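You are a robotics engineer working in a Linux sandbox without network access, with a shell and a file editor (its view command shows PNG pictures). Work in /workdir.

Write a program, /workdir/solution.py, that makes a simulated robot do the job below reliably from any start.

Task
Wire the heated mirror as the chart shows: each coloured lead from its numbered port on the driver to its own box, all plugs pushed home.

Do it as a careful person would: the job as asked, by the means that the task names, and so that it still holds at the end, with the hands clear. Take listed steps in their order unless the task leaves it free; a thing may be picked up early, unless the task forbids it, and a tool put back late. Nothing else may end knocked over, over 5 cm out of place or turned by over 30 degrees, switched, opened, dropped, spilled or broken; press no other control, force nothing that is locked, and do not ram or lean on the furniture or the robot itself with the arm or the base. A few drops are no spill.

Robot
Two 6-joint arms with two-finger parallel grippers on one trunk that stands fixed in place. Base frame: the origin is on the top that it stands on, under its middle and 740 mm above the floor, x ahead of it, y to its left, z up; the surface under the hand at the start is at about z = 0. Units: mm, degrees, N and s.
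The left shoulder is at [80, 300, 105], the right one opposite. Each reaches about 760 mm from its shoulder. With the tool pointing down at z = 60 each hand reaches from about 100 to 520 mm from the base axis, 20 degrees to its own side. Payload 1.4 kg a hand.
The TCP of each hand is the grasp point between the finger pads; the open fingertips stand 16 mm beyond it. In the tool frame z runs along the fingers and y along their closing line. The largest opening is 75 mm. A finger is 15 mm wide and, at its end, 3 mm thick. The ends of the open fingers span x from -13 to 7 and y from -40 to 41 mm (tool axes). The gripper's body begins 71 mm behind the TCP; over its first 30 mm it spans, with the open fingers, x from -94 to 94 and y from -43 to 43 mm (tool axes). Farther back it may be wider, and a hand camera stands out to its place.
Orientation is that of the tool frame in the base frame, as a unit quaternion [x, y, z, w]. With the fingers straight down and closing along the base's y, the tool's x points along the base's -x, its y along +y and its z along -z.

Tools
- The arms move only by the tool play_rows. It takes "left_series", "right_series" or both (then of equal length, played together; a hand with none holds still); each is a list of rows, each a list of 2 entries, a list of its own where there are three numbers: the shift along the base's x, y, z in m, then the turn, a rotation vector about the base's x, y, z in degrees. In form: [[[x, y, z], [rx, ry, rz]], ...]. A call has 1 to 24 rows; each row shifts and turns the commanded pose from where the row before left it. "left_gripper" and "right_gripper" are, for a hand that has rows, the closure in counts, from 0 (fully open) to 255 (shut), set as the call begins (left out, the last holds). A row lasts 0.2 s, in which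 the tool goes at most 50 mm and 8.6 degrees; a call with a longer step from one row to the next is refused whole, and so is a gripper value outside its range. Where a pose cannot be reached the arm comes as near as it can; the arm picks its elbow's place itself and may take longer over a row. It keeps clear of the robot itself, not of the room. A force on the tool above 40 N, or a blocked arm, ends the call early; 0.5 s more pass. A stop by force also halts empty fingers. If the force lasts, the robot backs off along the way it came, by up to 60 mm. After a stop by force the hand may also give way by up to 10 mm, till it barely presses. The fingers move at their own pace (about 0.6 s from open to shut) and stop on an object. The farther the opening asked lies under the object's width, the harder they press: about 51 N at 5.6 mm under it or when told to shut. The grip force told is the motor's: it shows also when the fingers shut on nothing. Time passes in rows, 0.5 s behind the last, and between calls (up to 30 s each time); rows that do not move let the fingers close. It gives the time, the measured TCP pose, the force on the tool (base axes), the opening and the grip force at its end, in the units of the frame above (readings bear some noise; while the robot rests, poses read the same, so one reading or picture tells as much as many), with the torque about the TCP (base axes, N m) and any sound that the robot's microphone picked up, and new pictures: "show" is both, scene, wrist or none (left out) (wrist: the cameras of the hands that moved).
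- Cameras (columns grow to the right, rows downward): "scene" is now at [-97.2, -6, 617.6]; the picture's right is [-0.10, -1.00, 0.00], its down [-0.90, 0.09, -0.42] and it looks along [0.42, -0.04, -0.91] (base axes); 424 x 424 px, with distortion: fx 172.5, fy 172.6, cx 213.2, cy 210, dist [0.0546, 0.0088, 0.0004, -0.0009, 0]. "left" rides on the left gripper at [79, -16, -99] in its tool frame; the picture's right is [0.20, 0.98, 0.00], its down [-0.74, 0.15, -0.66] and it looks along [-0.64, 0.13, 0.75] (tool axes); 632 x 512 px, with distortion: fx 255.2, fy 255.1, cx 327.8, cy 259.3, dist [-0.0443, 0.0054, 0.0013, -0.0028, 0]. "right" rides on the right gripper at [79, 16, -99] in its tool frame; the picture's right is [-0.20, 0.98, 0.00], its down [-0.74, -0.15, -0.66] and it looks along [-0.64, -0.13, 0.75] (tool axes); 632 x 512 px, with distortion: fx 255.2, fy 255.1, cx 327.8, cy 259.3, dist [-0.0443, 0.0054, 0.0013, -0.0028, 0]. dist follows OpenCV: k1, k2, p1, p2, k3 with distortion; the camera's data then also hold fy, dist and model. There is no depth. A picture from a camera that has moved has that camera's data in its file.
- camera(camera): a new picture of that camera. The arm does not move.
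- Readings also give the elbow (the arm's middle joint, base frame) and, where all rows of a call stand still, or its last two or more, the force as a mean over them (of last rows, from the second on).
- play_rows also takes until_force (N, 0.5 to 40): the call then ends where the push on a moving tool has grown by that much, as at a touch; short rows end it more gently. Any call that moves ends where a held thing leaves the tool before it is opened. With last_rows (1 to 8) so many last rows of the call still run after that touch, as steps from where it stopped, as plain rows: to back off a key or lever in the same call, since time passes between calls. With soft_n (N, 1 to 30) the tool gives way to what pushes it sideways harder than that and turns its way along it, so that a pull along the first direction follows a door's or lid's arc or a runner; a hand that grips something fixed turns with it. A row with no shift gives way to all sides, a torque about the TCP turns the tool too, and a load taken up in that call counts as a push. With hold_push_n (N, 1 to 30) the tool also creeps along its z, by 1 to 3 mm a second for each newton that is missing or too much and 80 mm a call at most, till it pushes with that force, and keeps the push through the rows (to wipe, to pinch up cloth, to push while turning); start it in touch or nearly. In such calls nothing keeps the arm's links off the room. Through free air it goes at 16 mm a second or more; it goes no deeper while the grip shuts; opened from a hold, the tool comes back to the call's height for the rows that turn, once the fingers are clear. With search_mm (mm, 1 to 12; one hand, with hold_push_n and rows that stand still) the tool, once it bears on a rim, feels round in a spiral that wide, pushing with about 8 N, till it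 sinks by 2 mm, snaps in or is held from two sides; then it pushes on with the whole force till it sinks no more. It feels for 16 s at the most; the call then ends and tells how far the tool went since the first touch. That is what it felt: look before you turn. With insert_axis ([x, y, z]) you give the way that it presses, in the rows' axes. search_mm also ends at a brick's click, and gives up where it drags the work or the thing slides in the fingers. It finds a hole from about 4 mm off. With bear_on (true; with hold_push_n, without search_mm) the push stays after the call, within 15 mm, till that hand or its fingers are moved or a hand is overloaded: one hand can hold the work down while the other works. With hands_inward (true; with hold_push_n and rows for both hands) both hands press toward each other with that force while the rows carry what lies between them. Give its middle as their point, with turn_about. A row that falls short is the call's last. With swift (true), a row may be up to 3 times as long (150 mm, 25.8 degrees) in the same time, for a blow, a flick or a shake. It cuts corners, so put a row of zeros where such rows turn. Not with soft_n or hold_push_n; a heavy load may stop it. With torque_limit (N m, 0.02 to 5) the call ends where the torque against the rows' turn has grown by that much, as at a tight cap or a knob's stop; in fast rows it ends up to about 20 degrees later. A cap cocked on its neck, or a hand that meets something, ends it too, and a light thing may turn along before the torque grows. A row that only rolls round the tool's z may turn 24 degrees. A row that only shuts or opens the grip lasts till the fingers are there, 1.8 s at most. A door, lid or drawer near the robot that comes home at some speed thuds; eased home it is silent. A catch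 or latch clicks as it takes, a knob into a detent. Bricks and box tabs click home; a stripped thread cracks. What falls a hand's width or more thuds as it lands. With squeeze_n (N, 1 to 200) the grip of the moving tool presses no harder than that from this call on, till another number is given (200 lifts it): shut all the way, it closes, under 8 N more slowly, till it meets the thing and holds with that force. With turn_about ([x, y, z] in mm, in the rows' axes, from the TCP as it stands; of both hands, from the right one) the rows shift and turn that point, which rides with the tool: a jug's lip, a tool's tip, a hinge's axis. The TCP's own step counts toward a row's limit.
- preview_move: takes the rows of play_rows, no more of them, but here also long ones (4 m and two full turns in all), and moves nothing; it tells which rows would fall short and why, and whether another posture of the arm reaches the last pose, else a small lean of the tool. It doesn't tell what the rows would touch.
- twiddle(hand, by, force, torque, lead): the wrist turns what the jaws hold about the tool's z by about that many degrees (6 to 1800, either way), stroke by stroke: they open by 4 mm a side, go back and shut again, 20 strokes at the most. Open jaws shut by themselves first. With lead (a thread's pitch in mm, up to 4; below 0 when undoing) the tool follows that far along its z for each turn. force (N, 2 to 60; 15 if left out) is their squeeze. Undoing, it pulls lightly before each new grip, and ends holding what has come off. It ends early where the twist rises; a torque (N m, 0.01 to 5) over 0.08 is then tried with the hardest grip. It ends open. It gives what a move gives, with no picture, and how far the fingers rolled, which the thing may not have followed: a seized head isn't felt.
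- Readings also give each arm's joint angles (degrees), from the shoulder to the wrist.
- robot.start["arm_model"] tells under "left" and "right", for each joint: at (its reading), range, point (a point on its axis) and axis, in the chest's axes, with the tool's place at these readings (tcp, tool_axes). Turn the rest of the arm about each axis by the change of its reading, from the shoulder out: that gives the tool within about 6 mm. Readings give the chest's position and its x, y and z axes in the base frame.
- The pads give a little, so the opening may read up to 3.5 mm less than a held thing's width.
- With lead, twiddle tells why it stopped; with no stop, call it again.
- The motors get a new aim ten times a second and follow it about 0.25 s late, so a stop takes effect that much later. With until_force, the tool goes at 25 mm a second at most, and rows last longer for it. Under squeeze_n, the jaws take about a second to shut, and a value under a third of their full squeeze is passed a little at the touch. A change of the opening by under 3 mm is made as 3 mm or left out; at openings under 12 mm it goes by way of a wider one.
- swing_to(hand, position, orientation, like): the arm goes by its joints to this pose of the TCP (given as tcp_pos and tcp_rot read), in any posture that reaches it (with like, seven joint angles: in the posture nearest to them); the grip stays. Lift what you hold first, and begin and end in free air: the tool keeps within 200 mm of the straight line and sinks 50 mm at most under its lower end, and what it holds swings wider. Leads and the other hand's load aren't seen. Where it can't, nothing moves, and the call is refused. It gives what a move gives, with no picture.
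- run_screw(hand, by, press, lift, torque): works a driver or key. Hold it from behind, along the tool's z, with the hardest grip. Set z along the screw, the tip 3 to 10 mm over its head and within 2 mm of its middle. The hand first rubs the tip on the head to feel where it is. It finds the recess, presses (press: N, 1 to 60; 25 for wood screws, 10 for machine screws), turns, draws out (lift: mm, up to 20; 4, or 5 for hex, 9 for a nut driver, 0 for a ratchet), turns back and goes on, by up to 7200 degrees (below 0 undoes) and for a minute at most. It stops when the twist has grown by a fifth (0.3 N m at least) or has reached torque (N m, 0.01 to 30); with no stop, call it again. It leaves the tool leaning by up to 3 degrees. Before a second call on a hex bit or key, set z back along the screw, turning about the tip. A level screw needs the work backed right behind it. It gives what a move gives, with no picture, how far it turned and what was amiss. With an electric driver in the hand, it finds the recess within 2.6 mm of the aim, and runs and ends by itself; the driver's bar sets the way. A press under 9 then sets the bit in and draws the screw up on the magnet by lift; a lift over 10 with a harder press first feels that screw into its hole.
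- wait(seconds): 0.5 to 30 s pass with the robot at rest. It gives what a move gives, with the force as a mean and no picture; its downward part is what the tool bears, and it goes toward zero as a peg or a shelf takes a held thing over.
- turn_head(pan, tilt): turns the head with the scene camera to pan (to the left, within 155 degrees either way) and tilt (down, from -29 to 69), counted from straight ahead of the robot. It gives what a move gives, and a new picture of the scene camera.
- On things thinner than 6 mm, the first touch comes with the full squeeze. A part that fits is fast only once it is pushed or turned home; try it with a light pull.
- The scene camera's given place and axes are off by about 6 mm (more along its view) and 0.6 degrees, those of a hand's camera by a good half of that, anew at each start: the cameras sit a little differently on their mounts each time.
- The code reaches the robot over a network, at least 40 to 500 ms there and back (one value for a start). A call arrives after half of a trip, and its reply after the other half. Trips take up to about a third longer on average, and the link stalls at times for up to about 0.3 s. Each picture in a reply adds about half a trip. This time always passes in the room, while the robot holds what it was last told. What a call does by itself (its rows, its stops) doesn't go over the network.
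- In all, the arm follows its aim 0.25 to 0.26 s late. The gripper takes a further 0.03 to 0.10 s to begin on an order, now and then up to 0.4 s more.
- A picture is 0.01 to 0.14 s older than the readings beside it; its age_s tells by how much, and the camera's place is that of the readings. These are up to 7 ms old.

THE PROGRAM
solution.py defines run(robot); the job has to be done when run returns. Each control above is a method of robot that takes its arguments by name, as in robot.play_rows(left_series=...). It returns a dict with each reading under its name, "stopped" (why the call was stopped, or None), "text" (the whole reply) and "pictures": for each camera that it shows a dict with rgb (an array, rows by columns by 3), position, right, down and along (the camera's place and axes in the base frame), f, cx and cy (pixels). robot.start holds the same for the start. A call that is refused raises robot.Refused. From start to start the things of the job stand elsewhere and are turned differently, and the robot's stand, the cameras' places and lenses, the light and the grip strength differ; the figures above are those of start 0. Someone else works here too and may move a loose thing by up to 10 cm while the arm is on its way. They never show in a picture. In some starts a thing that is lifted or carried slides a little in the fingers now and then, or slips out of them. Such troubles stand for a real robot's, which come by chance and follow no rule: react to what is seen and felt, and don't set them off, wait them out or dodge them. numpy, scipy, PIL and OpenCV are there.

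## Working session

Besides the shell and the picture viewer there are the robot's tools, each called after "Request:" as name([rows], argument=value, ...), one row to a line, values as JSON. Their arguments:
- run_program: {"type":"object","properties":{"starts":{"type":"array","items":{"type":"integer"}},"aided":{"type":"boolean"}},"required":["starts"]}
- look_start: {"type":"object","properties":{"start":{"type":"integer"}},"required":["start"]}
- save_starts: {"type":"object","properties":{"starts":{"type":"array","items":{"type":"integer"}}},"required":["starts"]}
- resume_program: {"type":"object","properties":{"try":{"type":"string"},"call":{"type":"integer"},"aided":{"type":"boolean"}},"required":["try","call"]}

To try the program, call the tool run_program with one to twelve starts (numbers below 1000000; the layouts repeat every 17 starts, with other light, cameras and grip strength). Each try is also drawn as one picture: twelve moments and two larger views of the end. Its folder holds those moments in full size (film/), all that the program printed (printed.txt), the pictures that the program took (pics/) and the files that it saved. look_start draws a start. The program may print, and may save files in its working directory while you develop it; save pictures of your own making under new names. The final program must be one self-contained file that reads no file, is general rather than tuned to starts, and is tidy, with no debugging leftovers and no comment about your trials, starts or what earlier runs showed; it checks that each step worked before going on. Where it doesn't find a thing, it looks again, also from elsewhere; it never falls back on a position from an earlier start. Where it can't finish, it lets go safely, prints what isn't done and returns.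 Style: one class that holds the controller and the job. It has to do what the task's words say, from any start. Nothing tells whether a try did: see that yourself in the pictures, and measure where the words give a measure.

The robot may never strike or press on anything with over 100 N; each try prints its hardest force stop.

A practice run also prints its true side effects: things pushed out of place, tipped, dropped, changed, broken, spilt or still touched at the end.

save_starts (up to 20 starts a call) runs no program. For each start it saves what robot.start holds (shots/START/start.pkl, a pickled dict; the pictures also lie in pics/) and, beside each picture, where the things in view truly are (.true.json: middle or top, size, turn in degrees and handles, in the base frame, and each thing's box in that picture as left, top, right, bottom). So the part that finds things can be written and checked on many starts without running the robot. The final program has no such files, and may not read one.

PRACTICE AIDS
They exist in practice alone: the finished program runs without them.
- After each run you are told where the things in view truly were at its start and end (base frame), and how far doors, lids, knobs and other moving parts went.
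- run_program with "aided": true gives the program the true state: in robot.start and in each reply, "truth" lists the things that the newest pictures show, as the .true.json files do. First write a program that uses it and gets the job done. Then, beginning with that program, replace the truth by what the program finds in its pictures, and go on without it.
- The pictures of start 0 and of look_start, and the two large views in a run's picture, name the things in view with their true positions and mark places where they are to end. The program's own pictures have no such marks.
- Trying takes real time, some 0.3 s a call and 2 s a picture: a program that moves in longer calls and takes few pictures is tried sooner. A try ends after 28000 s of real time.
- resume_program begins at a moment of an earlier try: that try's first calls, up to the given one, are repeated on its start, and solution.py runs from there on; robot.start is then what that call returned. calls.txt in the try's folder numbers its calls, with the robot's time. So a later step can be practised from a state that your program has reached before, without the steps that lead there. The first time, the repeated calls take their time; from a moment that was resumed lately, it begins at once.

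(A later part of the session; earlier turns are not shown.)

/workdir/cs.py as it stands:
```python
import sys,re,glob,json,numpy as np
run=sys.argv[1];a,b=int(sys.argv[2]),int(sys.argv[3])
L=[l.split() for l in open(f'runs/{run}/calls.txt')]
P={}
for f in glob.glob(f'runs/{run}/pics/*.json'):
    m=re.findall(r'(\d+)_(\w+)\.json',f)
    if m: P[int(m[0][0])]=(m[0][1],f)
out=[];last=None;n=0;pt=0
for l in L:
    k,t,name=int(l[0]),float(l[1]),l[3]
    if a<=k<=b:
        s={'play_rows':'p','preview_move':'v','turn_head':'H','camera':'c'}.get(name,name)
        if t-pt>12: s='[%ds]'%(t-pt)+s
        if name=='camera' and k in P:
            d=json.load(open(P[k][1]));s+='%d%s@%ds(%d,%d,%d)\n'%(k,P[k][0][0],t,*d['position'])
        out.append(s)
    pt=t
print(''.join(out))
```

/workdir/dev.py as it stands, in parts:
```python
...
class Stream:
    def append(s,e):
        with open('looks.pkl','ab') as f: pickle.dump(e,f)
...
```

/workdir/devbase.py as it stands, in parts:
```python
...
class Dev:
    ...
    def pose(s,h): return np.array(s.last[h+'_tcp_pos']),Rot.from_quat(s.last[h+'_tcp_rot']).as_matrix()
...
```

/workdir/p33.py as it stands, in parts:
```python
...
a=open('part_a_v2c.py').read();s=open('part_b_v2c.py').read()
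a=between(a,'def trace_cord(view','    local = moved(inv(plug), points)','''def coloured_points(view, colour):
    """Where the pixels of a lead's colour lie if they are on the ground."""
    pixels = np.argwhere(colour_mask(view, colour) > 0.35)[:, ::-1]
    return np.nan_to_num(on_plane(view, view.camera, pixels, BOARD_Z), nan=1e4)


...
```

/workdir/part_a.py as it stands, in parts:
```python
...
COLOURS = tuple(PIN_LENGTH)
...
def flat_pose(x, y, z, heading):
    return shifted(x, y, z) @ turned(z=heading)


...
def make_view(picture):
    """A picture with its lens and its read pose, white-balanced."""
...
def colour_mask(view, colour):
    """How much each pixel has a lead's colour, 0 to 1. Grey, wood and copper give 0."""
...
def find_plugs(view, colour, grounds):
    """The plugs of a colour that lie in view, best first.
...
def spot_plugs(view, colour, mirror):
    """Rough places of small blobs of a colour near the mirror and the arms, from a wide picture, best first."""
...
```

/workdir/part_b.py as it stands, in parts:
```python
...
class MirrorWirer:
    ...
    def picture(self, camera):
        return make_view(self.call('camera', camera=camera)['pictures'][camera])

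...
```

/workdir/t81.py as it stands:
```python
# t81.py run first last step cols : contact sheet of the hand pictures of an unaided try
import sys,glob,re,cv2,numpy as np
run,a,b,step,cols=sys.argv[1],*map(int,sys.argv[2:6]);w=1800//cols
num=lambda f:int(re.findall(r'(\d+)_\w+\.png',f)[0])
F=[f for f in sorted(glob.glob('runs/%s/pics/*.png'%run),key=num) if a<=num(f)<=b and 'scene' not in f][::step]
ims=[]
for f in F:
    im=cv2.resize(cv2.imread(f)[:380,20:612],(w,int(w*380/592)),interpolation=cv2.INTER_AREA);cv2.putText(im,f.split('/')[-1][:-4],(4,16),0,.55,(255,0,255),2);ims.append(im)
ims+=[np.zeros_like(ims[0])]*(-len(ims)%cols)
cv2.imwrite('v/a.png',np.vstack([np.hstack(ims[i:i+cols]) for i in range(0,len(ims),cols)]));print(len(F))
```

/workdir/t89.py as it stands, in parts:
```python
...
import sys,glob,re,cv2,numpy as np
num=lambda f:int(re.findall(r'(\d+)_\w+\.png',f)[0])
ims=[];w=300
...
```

View /workdir/v/a.png

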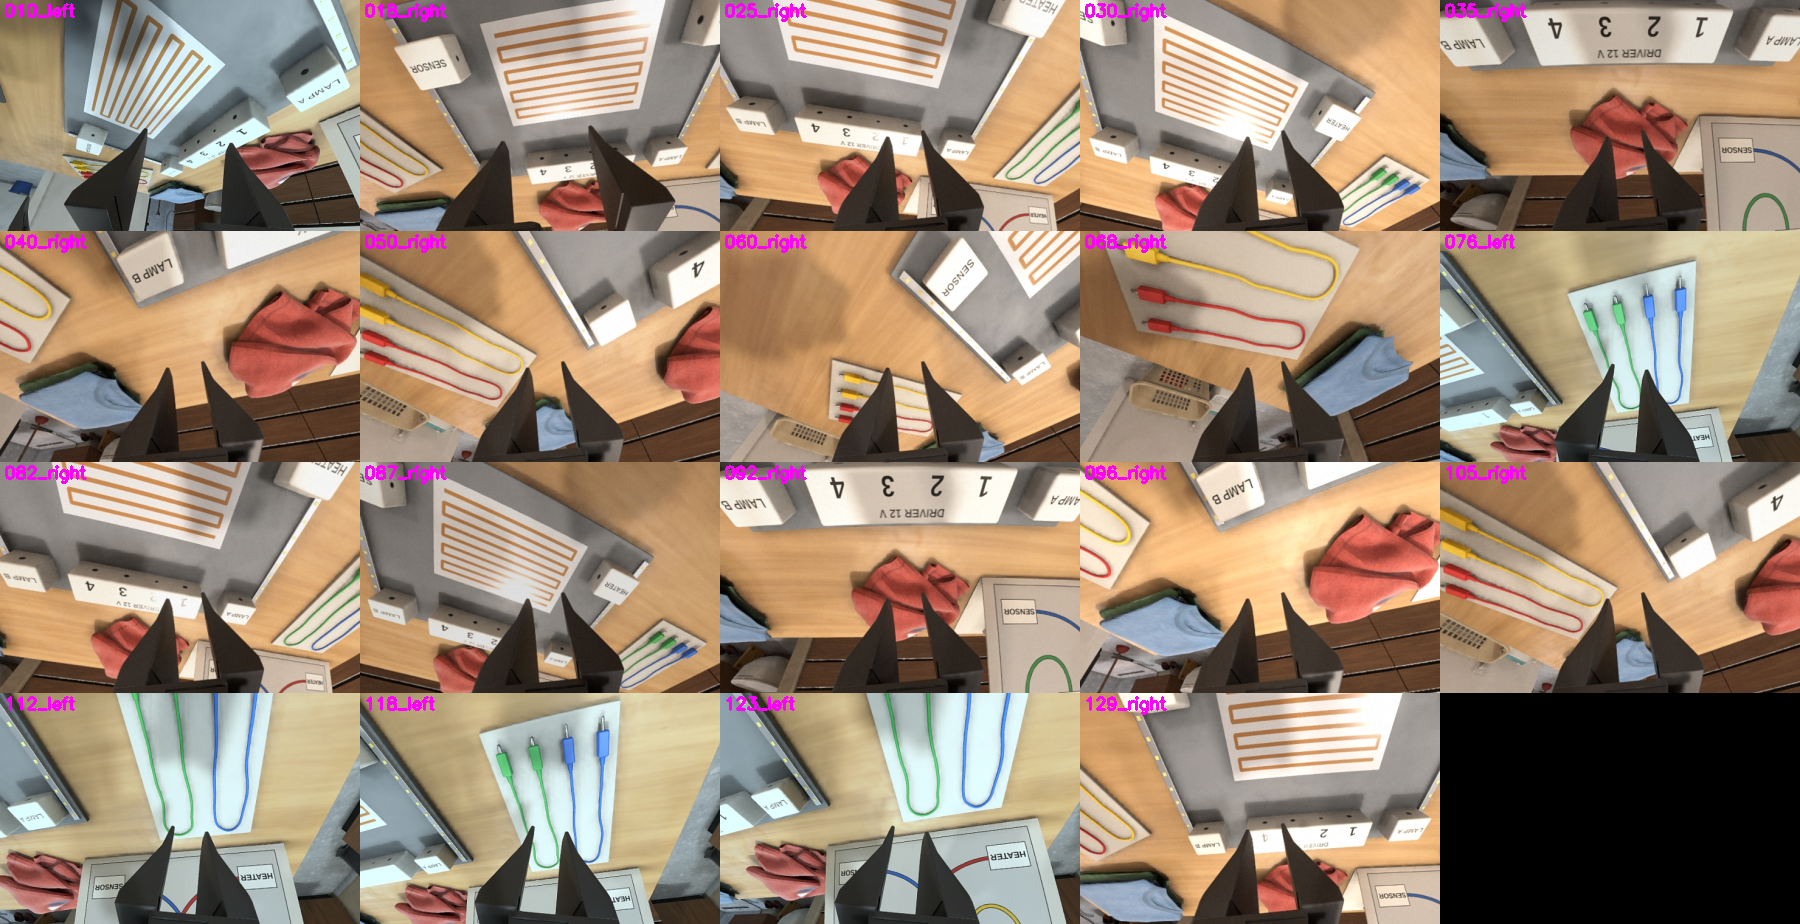

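```bash
cd /workdir && export OMP_NUM_THREADS=1 && cat > t90.py <<'E'
import sys,json
exec(open('part_a.py').read()+open('part_b.py').read())
def load(run,name):
    d=json.load(open(f'runs/{run}/pics/{name}.json'));d['rgb']=cv2.imread(f'runs/{run}/pics/{name}.png')[...,::-1].copy();return d
def greyof(picture):
    v=make_view(picture);raw=cv2.GaussianBlur(picture['rgb'].astype(np.float32),(0,0),0.6)+4
    return np.log(raw[50,50]/v.rgb[50,50])
if __name__=='__main__':
  run=sys.argv[1];ims=[]
  for name in sys.argv[2:]:
    p=load(run,name);v=make_view(p);v.camera=v.pose
    print(name,'grey',np.round(greyof(p),2),'cam',np.round(v.pose[:3,3]))
    if 'scene' in name:
        for c in COLOURS: print('  ',c,np.round(spot_plugs(v,c,flat_pose(317,-199,0,3))[:4]).tolist())
    else:
        for c in COLOURS:
            P=find_plugs(v,c,lambda v,px:[(8.0,1.5)])
            print('  ',c,[(np.round(q.pose[:3,3]).tolist(),round(q.share,2),round(q.likeness,2)) for q in P])
    m=np.dstack([colour_mask(v,'blue'),np.maximum(colour_mask(v,'green'),colour_mask(v,'yellow')),np.maximum(colour_mask(v,'red'),colour_mask(v,'yellow'))])
    ims.append(np.vstack([cv2.resize(x,(450,364)) for x in (p['rgb'][...,::-1],np.clip(v.rgb[...,::-1],0,255).astype(np.uint8),(m*255).astype(np.uint8))]))
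  cv2.imwrite('v/a.png',np.hstack(ims))
E
python t90.py 048_start252 022_scene 068_right 076_left 116_left
```

```text
022_scene grey [ 0.07  0.   -0.07] cam [-88.   0. 626.]
   yellow [[408.0, 201.0], [326.0, 199.0], [320.0, 152.0], [396.0, 156.0]]
   red []
   green [[293.0, 198.0], [293.0, 154.0]]
   blue [[293.0, 282.0], [293.0, 238.0]]
068_right grey [ 0.1   0.   -0.11] cam [ 315. -510.  222.]
   yellow [([245.0, -621.0, 18.0], np.float64(0.77), np.float64(0.95))]
   red [([263.0, -659.0, 19.0], np.float64(0.88), np.float64(0.93)), ([282.0, -697.0, 19.0], np.float64(0.85), np.float64(0.92))]
   green []
   blue []
076_left grey [ 0.1   0.   -0.27] cam [215. 206. 242.]
   yellow []
   red []
   green []
   blue []
116_left grey [ 0.09  0.   -0.26] cam [322. 196. 240.]
   yellow []
   red []
   green []
   blue []
```

View /workdir/v/a.png

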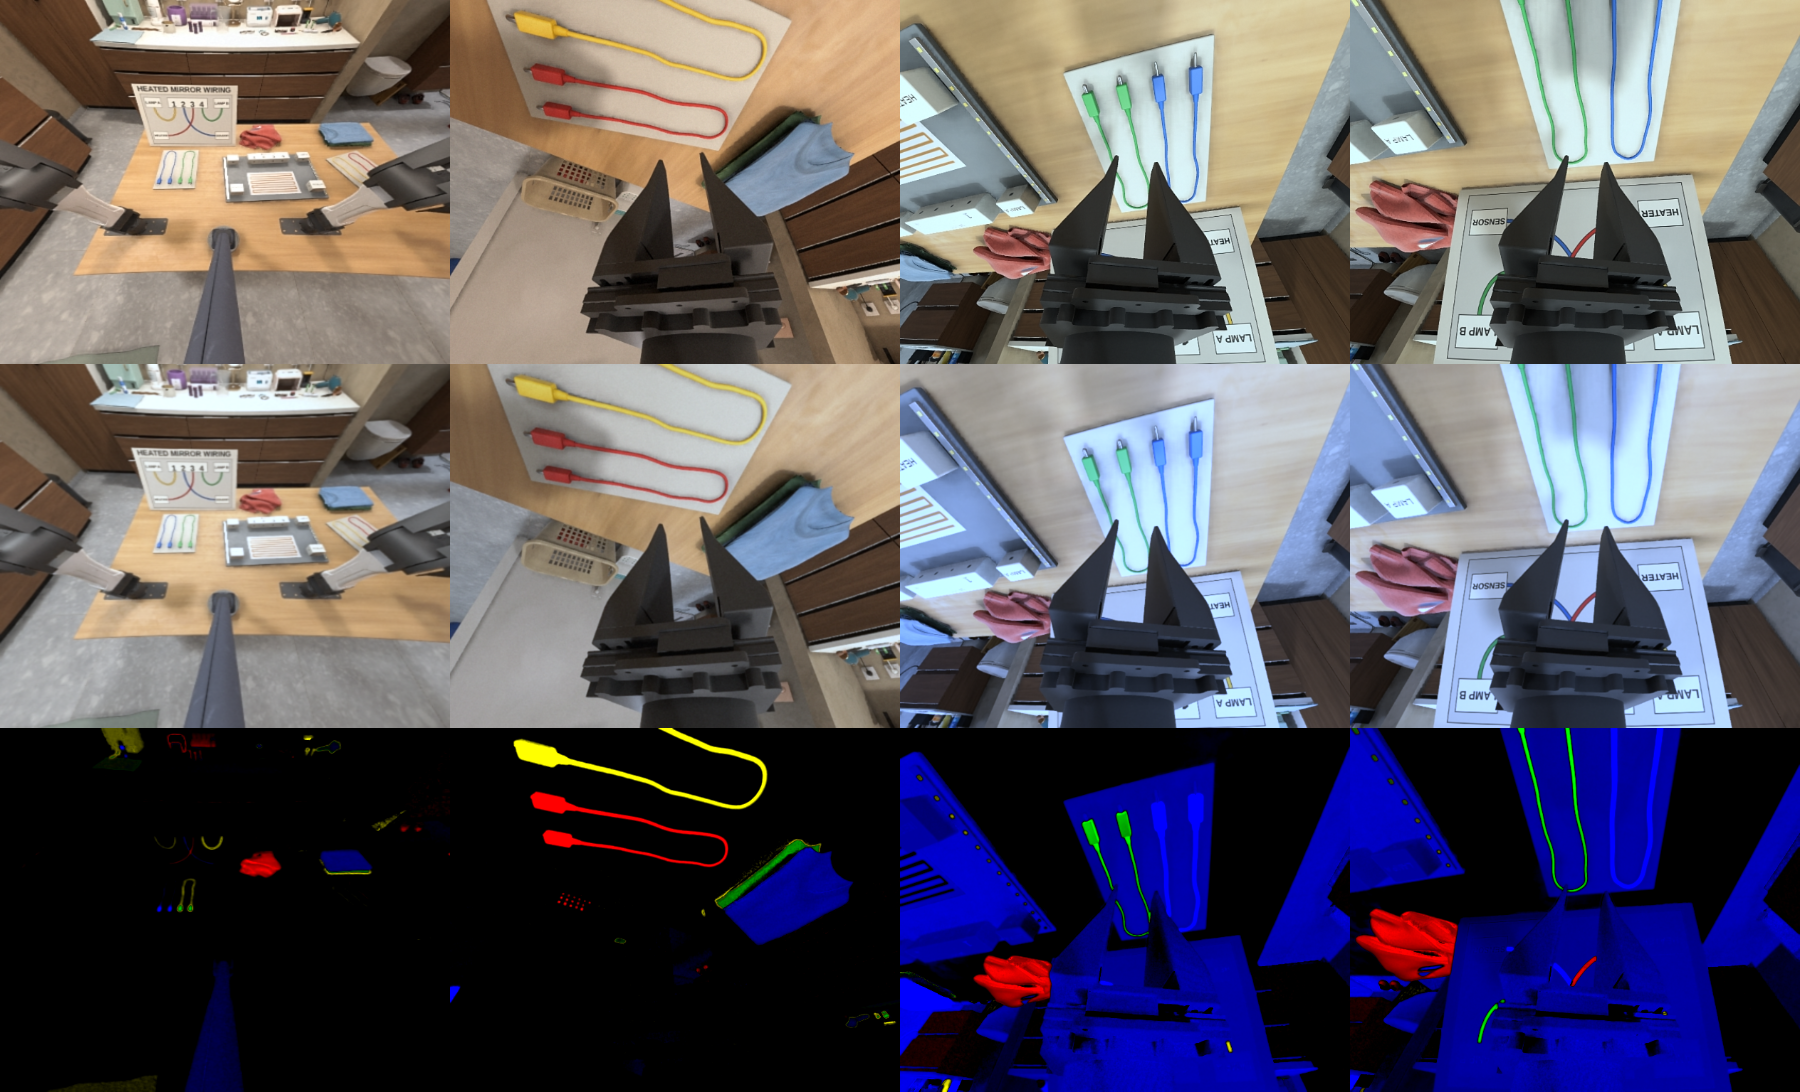

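```bash
cd /workdir && export OMP_NUM_THREADS=1 && cat > t91.py <<'E'
import sys,json,glob,re,os
import numpy as np,cv2
from numpy.linalg import norm
def chroma(f):
    rgb=cv2.GaussianBlur(cv2.imread(f)[...,::-1].astype(np.float32),(0,0),0.6)+4
    s=rgb[::4,::4].reshape(-1,3);s=s[(s[:,1]>70)&(s.max(1)<245)];return np.log(s/s[:,1:2])
def old(c,g=np.array([0.08,0,-0.12]),W=(0.16,0.1)):
    for w in W:
        n=norm(c-g,axis=1)<w
        if n.sum()>200: g=np.median(c[n],axis=0)
    return g
num=lambda f:int(re.findall(r'(\d+)_\w+\.png',f)[0])
if __name__=='__main__':
  import matplotlib;matplotlib.use('Agg');import matplotlib.pyplot as plt
  runs=sorted(glob.glob('runs/04[2-8]_*'))
  fig,ax=plt.subplots(6,6,figsize=(18,13));k=0
  for r in [x for x in runs if '048' in x]:
    for cam in ('scene','left','right'):
        F=[f for f in sorted(glob.glob(f'{r}/pics/*_{cam}.png'),key=num) if num(f)>0]
        c=chroma(F[0]);a=ax.flat[k];k+=1
        a.hist2d(c[:,0],c[:,2],bins=80,range=[[-.5,.7],[-.9,.4]],cmap='Greys',vmax=120)
        G=np.array([old(chroma(f)) for f in F[::max(1,len(F)//25)]]);a.plot(G[:,0],G[:,2],'r.',ms=3);a.plot(.08,-.12,'b+');a.set_title(r[-3:]+cam,fontsize=8)
  plt.tight_layout();plt.savefig('v/a.png',dpi=100)
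E
python t91.py 2>&1 | tail -3; ls shots | wc -l; ls runs | wc -l
```

```text
    import matplotlib;matplotlib.use('Agg');import matplotlib.pyplot as plt
    ^^^^^^^^^^^^^^^^^
ModuleNotFoundError: No module named 'matplotlib'
57
152
```

```bash
cd /workdir && python cs.py 048_start253 120 420 | tr '\n' ' ' | fold -w 4000; echo; python cs.py 048_start254 0 200 | tr '\n' ' '; grep -n -i "stop" runs/048_start25[34]/calls.txt runs/048_start246/calls.txt | head
```

```text
pc121r@211s(225,83,113) pcppvpppppppppcpcppppcpppcpcpcpcpcpvpppppppc165r@275s(220,44,134) pcppppcpcpcpc178l@302s(166,53,165) pc180l@303s(167,58,138) pc182l@305s(165,59,137) pc184l@306s(164,58,138) pvpppppcpcpcvppcppcpc205l@330s(198,100,156) pc207l@331s(199,99,115) pc209l@332s(198,99,93) pc211l@333s(199,98,93) pvpc215l@340s(197,96,95) vpvpppppvvvvvvpcpcpcpcppvpppppppc248l@395s(219,170,111) pcppppcpcpcpcpcpvpppppppcpcpcvpcppcpcpcpvpcvpvpppppvvvvvvvvvvvvvpcpcpc318l@500s(217,151,178) pcpcpcppppppcpHppcHcpcpcpcpcpcpcpcpc354r@555s(167,-324,245) pppc358r@567s(182,-433,156) ppcppc364r@586s(182,-429,136) ppcppcppcppcppc379r@625s(233,-117,239) ppcppc385r@635s(190,-168,244) pc387r@642s(227,-81,236) pvvvvvvpcpcppcpc403r@666s(325,-233,238) ppc406l@669s(245,181,237) pHpcpcpcpc416r@689s(165,-276,243) pcpc 
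ppHHHpcc8l@17s(191,198,230) pppccpcpc17r@44s(198,-2,217) ppc20r@52s(197,-278,241) pc22r@54s(188,-227,244) pvvvvvvvvpcpcpcpcpc41l@81s(219,353,239) ppvppppppppcpcppppcpcpcpc66l@124s(186,105,188) pvpppppppcpc78l@138s(195,276,165) pcvppcppcpcpvpvpppppvvvvvvpcpcpcpcpcpcpcppvppppppppppppc134l@224s(238,481,161) pc136l@226s(238,474,145) ppppc141l@235s(237,474,145) pc143l@243s(237,474,144) pcpcpcpcpvppppppppc162l@268s(209,40,175) pcppppcpppc173l@296s(189,174,119) pc175l@303s(188,177,96) pc177l@305s(186,177,95) pc179l@306s(186,179,95) pcpcpvppppcpcpcvpcppc 
```

```bash
cd /workdir && export OMP_NUM_THREADS=1 && cat > t92.py <<'E'
from t91 import *
runs=sorted(glob.glob('runs/048_*'));tiles=[]
def px(a,b): return int((a+.5)/1.2*200),int((.4-b)/1.3*200)
for r in runs:
    for cam in ('scene','left','right'):
        F=[f for f in sorted(glob.glob(f'{r}/pics/*_{cam}.png'),key=num) if num(f)>0]
        c=chroma(F[0]);H=np.histogram2d(-c[:,2],c[:,0],bins=100,range=[[-.4,.9],[-.5,.7]])[0]
        im=cv2.cvtColor(cv2.resize((255-np.minimum(np.sqrt(H)*25,255)).astype(np.uint8),(200,200)),cv2.COLOR_GRAY2BGR)
        for f in F[::max(1,len(F)//20)]:
            g=old(chroma(f));cv2.circle(im,px(g[0],g[2]),1,(0,0,255),-1)
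        cv2.drawMarker(im,px(.08,-.12),(255,0,0),0,10);cv2.putText(im,r[-3:]+cam,(2,12),0,.45,(0,100,0));cv2.rectangle(im,(0,0),(199,199),(0,0,0));tiles.append(im)
cv2.imwrite('v/a.png',np.vstack([np.hstack(tiles[i:i+9]) for i in range(0,36,9)]))
E
python t92.py; python t81.py 048_start253 330 470 1 6 && cp v/a.png v/b.png; python t92.py
```

```text
42
```

View /workdir/v/a.png

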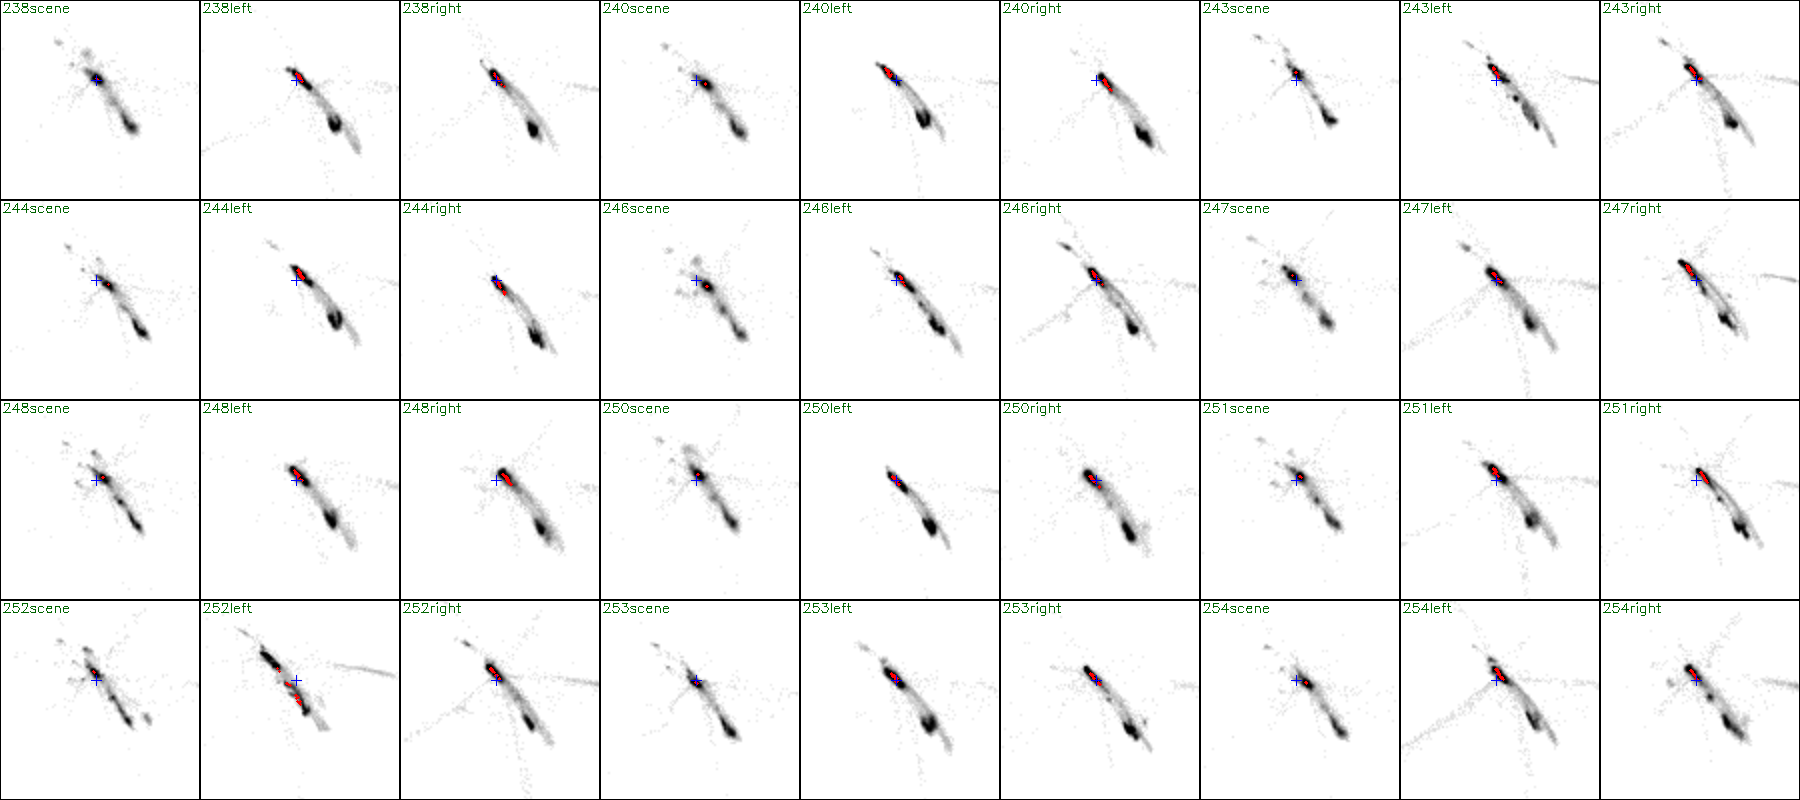

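View /workdir/v/b.png

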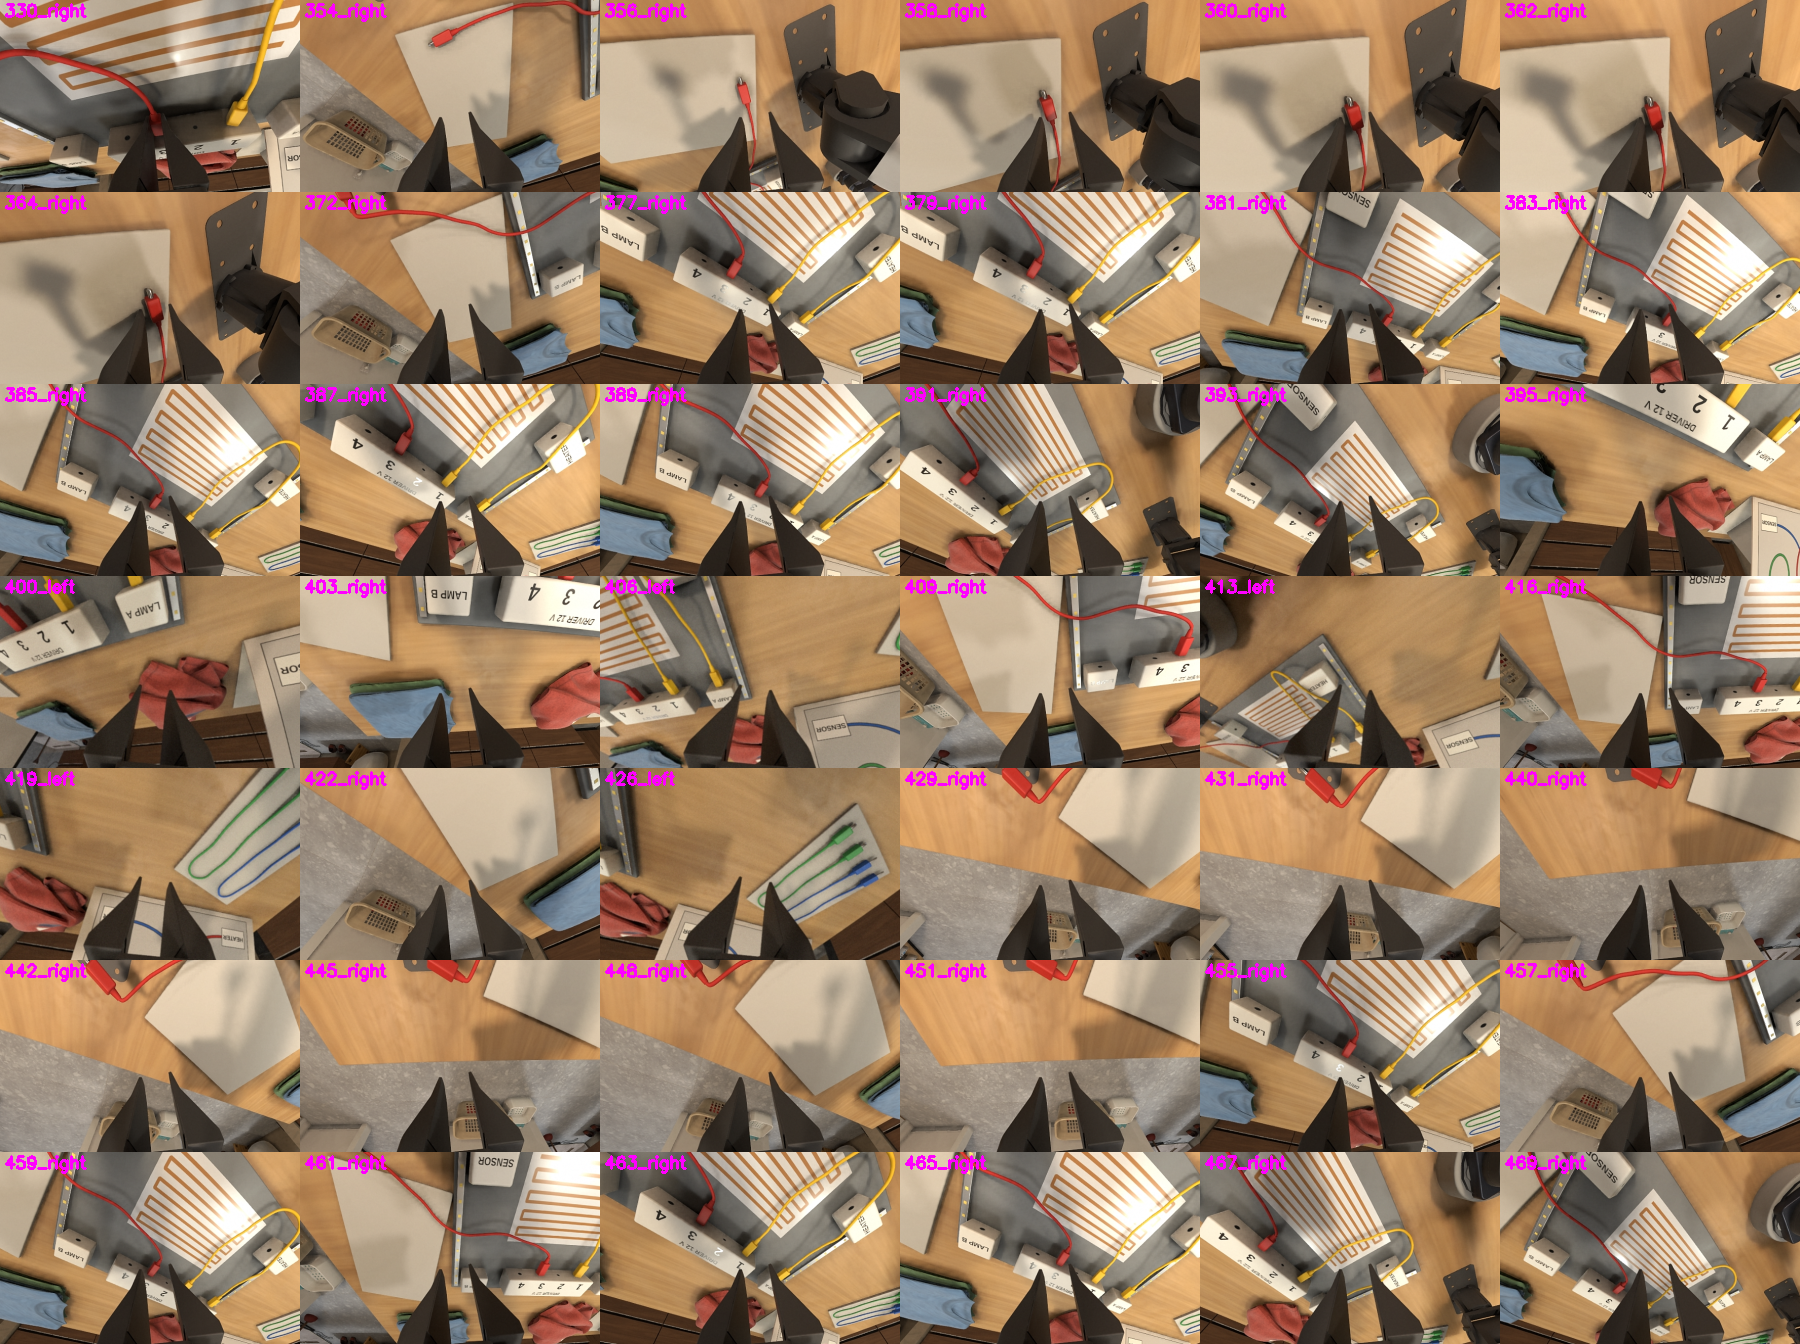

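```bash
cd /workdir && export OMP_NUM_THREADS=1 && cat > cs2.py <<'E'
import sys,re,glob,json,numpy as np
from scipy.spatial.transform import Rotation as R
run=sys.argv[1];a,b=int(sys.argv[2]),int(sys.argv[3])
num=lambda f:int(re.findall(r'(\d+)_\w+\.json',f)[0])
for f in sorted(glob.glob(f'runs/{run}/pics/*.json'),key=num):
    if a<=num(f)<=b and 'scene' not in f:
        d=json.load(open(f));s=1 if 'right.' in f else -1
        C=np.array([d['right'],d['down'],d['along']]).T;T=np.array([[-.2*s,.98,0],[-.74,-.15*s,-.66],[-.64,-.13*s,.75]]).T
        Rt=C@T.T;p=np.array(d['position'])-Rt@[79,16*s,-99]
        print(f.split('/')[-1][:-5],'tcp',np.round(p),'x',np.round(Rt[:,0],2),'z',np.round(Rt[:,2],2))
E
python cs2.py 048_start253 354 379; sed -n 350,385p runs/048_start253/calls.txt | tr '\n' ';'; echo; ls runs/048_start253/film | head -20; python cs2.py 048_start254 20 150; cat e31.py; cat mk.sh; cat dev.py; python t81.py 048_start254 22 150 1 6
```

```text
354_right tcp [ 231. -372.  146.] x [-0.93  0.37  0.02] z [-0.04 -0.03 -1.  ]
356_right tcp [ 173. -355.   96.] x [-0.18 -0.98  0.03] z [-0.25  0.01 -0.97]
358_right tcp [ 175. -355.   56.] x [-0.18 -0.98  0.03] z [-0.36  0.03 -0.93]
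360_right tcp [ 177. -354.   35.] x [-0.19 -0.98  0.04] z [-0.36  0.02 -0.93]
362_right tcp [ 176. -354.   35.] x [-0.18 -0.98  0.04] z [-0.36  0.02 -0.93]
364_right tcp [ 177. -354.   34.] x [-0.18 -0.98  0.05] z [-0.35  0.01 -0.93]
372_right tcp [ 229. -378.  144.] x [-0.91  0.41  0.02] z [-0.04 -0.03 -1.  ]
377_right tcp [307. -75. 146.] x [-0.73 -0.68 -0.05] z [ 0.06 -0.   -1.  ]
379_right tcp [307. -75. 146.] x [-0.73 -0.68 -0.05] z [ 0.06 -0.   -1.  ]
350 549.3 s camera;351 551.5 s play_rows;352 551.6 s camera;353 554.9 s play_rows;354 555.0 s camera;355 560.4 s play_rows;356 566.0 s play_rows;357 567.6 s play_rows;358 567.7 s camera;359 573.2 s play_rows;360 577.8 s play_rows;361 577.9 s camera;362 582.0 s play_rows;363 586.6 s play_rows;364 586.8 s camera;365 591.3 s play_rows;366 594.5 s play_rows;367 594.6 s camera;368 598.2 s play_rows;369 602.9 s play_rows;370 603.0 s camera;371 607.9 s play_rows;372 611.3 s play_rows;373 611.5 s camera;374 615.3 s play_rows;375 618.7 s play_rows;376 618.8 s camera;377 622.6 s play_rows;378 625.0 s play_rows;379 625.1 s camera;380 627.5 s play_rows;381 630.5 s play_rows;382 630.6 s camera;383 634.0 s play_rows;384 635.6 s play_rows;385 635.7 s camera;
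00_0s.png
01_63s.png
02_192s.png
03_385s.png
04_631s.png
05_922s.png
06_1273s.png
07_1797s.png
08_2026s.png
09_2329s.png
10_2721s.png
11_3132s.png
020_right tcp [ 274. -295.  142.] x [-1.    0.04  0.01] z [-0.01  0.03 -1.  ]
022_right tcp [ 266. -214.  144.] x [-0.94 -0.33  0.  ] z [-0.02  0.03 -1.  ]
026_left tcp [295. 438. 145.] x [-0.83 -0.55 -0.05] z [ 0.06 -0.02 -1.  ]
029_left tcp [301. 478. 143.] x [-0.78 -0.63 -0.03] z [ 0.05 -0.02 -1.  ]
041_left tcp [287. 402. 144.] x [-0.88 -0.47 -0.05] z [ 0.06 -0.03 -1.  ]
044_left tcp [290. 403.  89.] x [-1.   -0.04  0.02] z [-0.03 -0.04 -1.  ]
047_left tcp [289. 402.  46.] x [-1.   -0.02  0.07] z [-0.08 -0.04 -1.  ]
049_left tcp [288. 400.  25.] x [-1.   -0.02  0.04] z [-0.05 -0.03 -1.  ]
051_left tcp [288. 400.  27.] x [-1.   -0.02  0.02] z [-0.03 -0.03 -1.  ]
066_left tcp [192. 180.  87.] x [-0.25 -0.97  0.04] z [ 0.01 -0.05 -1.  ]
068_left tcp [188. 175.  50.] x [-0.26 -0.96  0.04] z [ 0.02 -0.05 -1.  ]
075_left tcp [204. 151. 146.] x [-0.73  0.68 -0.05] z [-0.   -0.06 -1.  ]
078_left tcp [182. 171.  95.] x [ 0.26  0.91 -0.31] z [-0.09 -0.29 -0.95]
081_left tcp [185. 172.  55.] x [ 0.28  0.88 -0.38] z [-0.1  -0.35 -0.93]
083_left tcp [182. 172.  34.] x [ 0.27  0.88 -0.39] z [-0.12 -0.37 -0.92]
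094_left tcp [290.  56.  89.] x [-0.94 -0.11 -0.32] z [ 0.33 -0.22 -0.92]
097_left tcp [299.  52.  56.] x [-0.91 -0.14 -0.38] z [ 0.39 -0.21 -0.89]
099_left tcp [303.  52.  51.] x [-0.91 -0.13 -0.38] z [ 0.39 -0.21 -0.89]
104_right tcp [288. -43.  84.] x [-0.7   0.71  0.03] z [ 0.15  0.21 -0.97]
107_left tcp [311.  54.  49.] x [-0.91 -0.13 -0.38] z [ 0.39 -0.21 -0.9 ]
109_left tcp [316.  53.  51.] x [-0.91 -0.13 -0.38] z [ 0.4  -0.21 -0.89]
129_left tcp [294. 398. 148.] x [-0.88 -0.48 -0.05] z [ 0.06 -0.03 -1.  ]
132_left tcp [256. 431.  87.] x [0.11 0.96 0.24] z [ 0.1   0.24 -0.97]
134_left tcp [256. 430.  47.] x [0.11 0.96 0.27] z [ 0.1   0.26 -0.96]
136_left tcp [255. 429.  28.] x [0.11 0.94 0.31] z [ 0.1   0.31 -0.94]
138_left tcp [254. 429.  28.] x [0.11 0.94 0.32] z [ 0.11  0.31 -0.94]
141_left tcp [254. 429.  28.] x [0.12 0.94 0.32] z [ 0.1   0.31 -0.94]
143_left tcp [255. 429.  27.] x [0.12 0.94 0.31] z [ 0.1   0.31 -0.94]
RESUMES=[('043_start74',95,157)];MAXBACK=25;MAXCALLS=750
DROPS=[flat_pose(150,152,58,0),flat_pose(56,66,49,25),flat_pose(156,70,58,-10)]
_old=Dev.insert
def _insert(s,name):
    if not DROPS: return _old(s,name)
    goal=DROPS.pop(0);h=s.held.hand;s.say('NOTE DROP',p6(goal));up=goal.copy();up[2,3]=85;s.ref=np.eye(4)
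    s.go(h,s.eased(h,s.tool(h),100),s.eased(h,s.holding(up)),pace=20);s.watch((13,));s.go(h,s.eased(h,s.holding(goal)),pace=10)
    s.release(h);s.last_seen['yellow']=moved(s.mirror,(-50,0,0));s.failures.clear();s.laid=[]
    raise Setback('dropped')
Dev.insert=_insert
def _work(s):
    for _ in range(2): s.wire('yellow')
    s.overlook(s.mirror[:3,3])
Dev.work=_work
#!/bin/bash
cat part_a.py part_b.py dev.py "$@" > solution.py
python3 -c "import ast;ast.parse(open('solution.py').read())"


import pickle, time as _time, traceback
np.set_printoptions(precision=1, suppress=True, linewidth=200)
def p6(T): return np.r_[T[:3,3],Rotation.from_matrix(T[:3,:3]).as_euler('xyz',degrees=True)]
class Stream:
    def append(s,e):
        with open('looks.pkl','ab') as f: pickle.dump(e,f)
class Dev(MirrorWirer):
    def __init__(s,robot):
        super().__init__(robot); s.n=0; s.looks=Stream(); s.snaps={}; s.truth=robot.start.get('truth',[]); s.t0=_time.time(); s.ref=np.eye(4); s.npv=0
    def say(s,*a):
        with open('trace.txt','a') as f: print('%3d %4.0f'%(s.n,s.state['time']),*a,file=f)
    def call(s,name,**k):
        try: o=super().call(name,**k)
        except Setback as e: s.say('REFUSED',e); raise
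        s.n+=1
        if o.get('truth'): s.truth=o['truth']
        if o.get('pictures'): s.pic=o['pictures']
        if o.get('stopped'): s.say('STOP',o['stopped'][:160])
        if o.get('heard'): s.say('HEARD',o['heard'])
        odd=[l for l in o.get('text','').split('\n') if l.strip() and not l.startswith(('right_','left_','right joints','left joints','chest','head','time','stop','heard','picture','scene'))]
        if odd and name=='play_rows': s.say('TEXT',str(odd)[:300])
        if name=='preview_move' and 'short' in o['text'] and not getattr(s,'quiet',0): s.say('    preview',re.sub(r'row [\d, ]+\(','(',o['text'].replace('\n',' '))[:110])
        if name=='turn_head': s.looks.append(dict(n=s.n,hand='scene',pic=s.packed('scene')))
        return o
    def packed(s,c):
        pic=dict(s.pic[c]); pic['rgb']=cv2.imencode('.jpg',pic['rgb'],[cv2.IMWRITE_JPEG_QUALITY,97,cv2.IMWRITE_JPEG_SAMPLING_FACTOR,cv2.IMWRITE_JPEG_SAMPLING_FACTOR_444])[1]; return pic
    def true(s,name,near=None):
        T=[t for t in s.truth if t['name']==name]
        if near is not None: T=sorted(T,key=lambda t:norm(np.array(t['centre'])-near))[:1]
        return [(*map(int,t['centre']),t.get('yaw'),t.get('tilt')) for t in T]
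    def look(s,hand,spread=(13,)):
        b=s.tool(hand); v=super().look(hand,spread); s.view=v
        s.say('    look',hand[0],'%d %.2f'%(v.fit.good,v.fit.share) if spread else '-','' if v.registered else 'NOREG','corr',p6(inv(b)@s.tool(hand)),'F',s.state[hand+'_force'],'gap',s.gap(hand))
        s.looks.append(dict(n=s.n,hand=hand,pic=s.packed(hand),camera=v.camera,mirror=s.mirror,tic=s.tool_in_camera[hand],gap=s.gap(hand),reg=v.registered,truth=s.truth,held=dict(vars(s.held)) if s.held else None,seated=dict(s.seated),state={k:x for k,x in s.state.items() if k not in('pictures','truth','text')}))
        return v
    def follow(s,view,colour,expected,within):
        p=super().follow(view,colour,expected,within);s.say('   plug',p6(p),s.true(colour+' plug',p[:3,3])) if p is not None else s.say('LOST',colour,p6(expected),s.true(colour+' plug'));return p
    def seek(s,colour):
        n=s.n;f=super().seek(colour);s.say('  seek',colour,'calls',s.n-n,*((p6(inv(s.mirror)@f.pose)[[0,1,2,4,5]],s.true(colour+' plug',f.pose[:3,3])) if f else ('NONE',s.true(colour+' plug'))));return f
    def hover(s,colour,expected,move,sight):
        b=s.perch;r=super().hover(colour,expected,move,sight)
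        if s.perch is not b: s.say('NOTE PERCH',s.perch.place,'%.1f'%s.perch.ground)
        if abs(move.grip[1,2])>.1: s.say('NOTE ASKEW')
        return r
    def cord_end(s,colour):
        p=super().cord_end(colour);s.say('NOTE CORD END',p6(inv(s.mirror)@p)[[0,1,5]]);return p
    def fit_held(s,view,near):
        f=super().fit_held(view,near);s.heldtxt='none' if f is None else str(p6(f)[[0,1,2,4]]);return f
    def watch(s,spreads=None):
        r=super().watch(spreads);p=inv(s.mirror)@s.held_plug();T=s.true(s.held.colour+' plug',(s.mirror@p)[:3,3]);M=[t for t in s.truth if t['name']=='heated mirror'];tr=''
        if M: s.M=flat_pose(*M[0]['centre'][:2],0,M[0]['yaw']+90)
        if T and hasattr(s,'M'): tr=moved(inv(s.M@s.ref),T[0][:3])
        s.say('   at',p6(inv(s.ref)@p),'true',tr,T[0][4] if T else '','held',s.heldtxt,'' if s.held.secure else 'INSECURE %s'%moved(inv(s.held.pose),FINGERTIP),'' if s.view.registered else 'NOREG');return r
    def grasp(s,colour,plug,move,socket=None):
        n=s.n;super().grasp(colour,plug,move,socket);s.say('  took',move.hand,move.index,'gap',s.gap(move.hand),'calls',s.n-n,'REGRIP' if socket else '',moved(inv(s.held.pose),FINGERTIP))
    def withdraw(s,name):
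        r=super().withdraw(name);s.say('   FREE' if r else '   STUCK');return r
    def note_miss(s,name,depth):
        super().note_miss(name,depth);s.say('   felt %.1f depth %.1f'%(s.held.felt,depth))
    def carry(s,goal):
        s.high=0;super().carry(goal)
        if s.high: s.say('   CARRIED HIGH')
    def arch(s,hand,goal,height=TRAVEL_Z):
        if height==TRAVEL_Z: s.high=1
        return super().arch(hand,goal,height)
    def line_up(s,*a):
        r=super().line_up(*a)
        if not r: s.say('   LINEUP FAILED')
        return r
    def advance(s,colour,name):
        s.snaps[s.n]=pickle.dumps({k:v for k,v in vars(s).items() if k in KEEP});s.say('ADVANCE',colour,name)
        if s.n>MAXCALLS: raise RuntimeError('too many calls')
        super().advance(colour,name)
    def push(s,name,force,rock):
        n=s.n;s.quiet=True;r=super().push(name,force,rock);s.quiet=False;s.say('   push',force,s.sounds,'' if r else 'NOROOM','' if s.n-n==2 else 'reduced %d'%(s.n-n-2));return r
    def brace(s,name):
        n=s.n;super().brace(name);h=OTHER[s.held.hand];s.say('   braced',h,moved(inv(s.mirror)@s.tool(h),FINGERTIP),'tilt %.0f'%np.degrees(np.arccos(-s.tool(h)[2,2])),'calls',s.n-n)
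    def depth_in(s,view,colour,name):
        d=super().depth_in(view,colour,name)
        if d is not None or name in s.seated: s.say('   depth',colour,name,d and round(d,1))
        return d
    def weigh_endings(s,name):
        n=s.n;s.quiet=True;super().weigh_endings(name);s.quiet=False
        if s.n>n: s.say(' endings',name,s.endings[name].costs,s.endings[name].leans,'calls',s.n-n)
    def find_brace(s,*a):
        q=getattr(s,'quiet',0);s.quiet=True;r=super().find_brace(*a);s.quiet=q;return r
    def plan(s,colour,plug,*e):
        M=super().plan(colour,plug,*e);name=e[0];s.planned=getattr(s,'planned',None)
        if s.planned==s.n: return M
        s.planned=s.n;i=int(np.argmin([m.cost for m in M]));m=M[i]
        s.say(' plan',colour,name,'from',p6(inv(s.mirror)@plug)[[0,1,5]],np.array([x.cost for x in M]),i,('END lean %d'%m.lean) if m.ends else p6(m.spot)[[0,1,5]]);return M
    def tow(s,colour,plug):
        s.say('NOTE TOW',colour,p6(inv(s.mirror)@plug)[[0,1,5]]);super().tow(colour,plug);s.say('  towed',s.true(colour+' plug'))
    def play(s,hand,rows,closure=None):
        super().play(hand,rows,closure)
        if getattr(s,'hp',None) is not None: s.hp=s.hp+np.sum([r[0] for r in rows],0)*1000;s.lags.append(norm(s.read_pose(hand)[:3,3]-s.hp))
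    def haul(s,hand,goals):
        s.hp=s.read_pose(hand)[:3,3];s.lags=[]
        try: r=super().haul(hand,goals)
        finally: s.hp=None
        s.say('   haul','ok' if r else 'SNAG',len(s.lags),'maxlag %.0f'%max(s.lags));return r
    def plan_tow(s,colour,plug):
        m=super().plan_tow(colour,plug);s.say('   towplan',m.hand,'len',m.length,'cost %.1f'%m.cost,p6(inv(s.mirror)@m.hold)[[0,1,2,5]],p6(m.spot)[[0,1,5]]);return m
    def slacken(s):
        s.say('   slacken gap',s.gap(s.held.hand),p6(inv(s.mirror)@s.held_plug()));super().slacken()
    def lay(s):
        s.ref=s.held.move.spot;s.say('LAY',s.held.colour,s.held.hand,s.held.move.index,p6(s.ref)[[0,1,5]]);super().lay()
    def insert(s,name):
        m=s.held.move;s.ref=seat_of(name);s.say('INSERT',s.held.colour,s.held.hand,m.index,name,'lean',m.lean,'mirror',s.estimate[12:],s.true('heated mirror'));r=super().insert(name);s.say('SEATED' if r else 'FAILED',name,s.estimate[12:]);return r
    def inspect(s):
        s.snaps[s.n]=pickle.dumps({k:v for k,v in vars(s).items() if k in KEEP});s.say('INSPECT');super().inspect()
    def recover(s):
        import sys;s.say('SETBACK',sys.exc_info()[1]);s.backs=getattr(s,'backs',0)+1
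        if s.backs>MAXBACK or s.n>MAXCALLS: raise RuntimeError('too many setbacks')
        super().recover()
    def save(s):
        s.say('END',len(s.seated),'real %.0f s cpu %.0f'%(_time.time()-s.t0,_time.process_time()));pickle.dump(s.snaps,open('snaps.pkl','wb'))
import re
KEEP=('estimate','covariance','residual','tool_in_camera','held','wiring','origins','last_seen','failures','fumbles','seated','cords','order','snapped','hanging','endings','laid','tows','carried','gone_for')
RESUMES=[];MAXBACK=12;MAXCALLS=1700
def run(robot):
    s=Dev(robot)
    try:
        RESUME=min(RESUMES,key=lambda r:abs(r[2]-robot.start['time'])) if robot.start['time']>5 else None
        if RESUME:
            vars(s).update(pickle.loads(pickle.load(open('/workdir/runs/%s/snaps.pkl'%RESUME[0],'rb'))[RESUME[1]]));s.n=RESUME[1];s.survey=lambda:None
        s.run()
    except Exception: s.say('CRASH',traceback.format_exc()[-700:].replace('\n',' | '));print('CRASH',traceback.format_exc()[-80:])
    finally:s.save()
27
```

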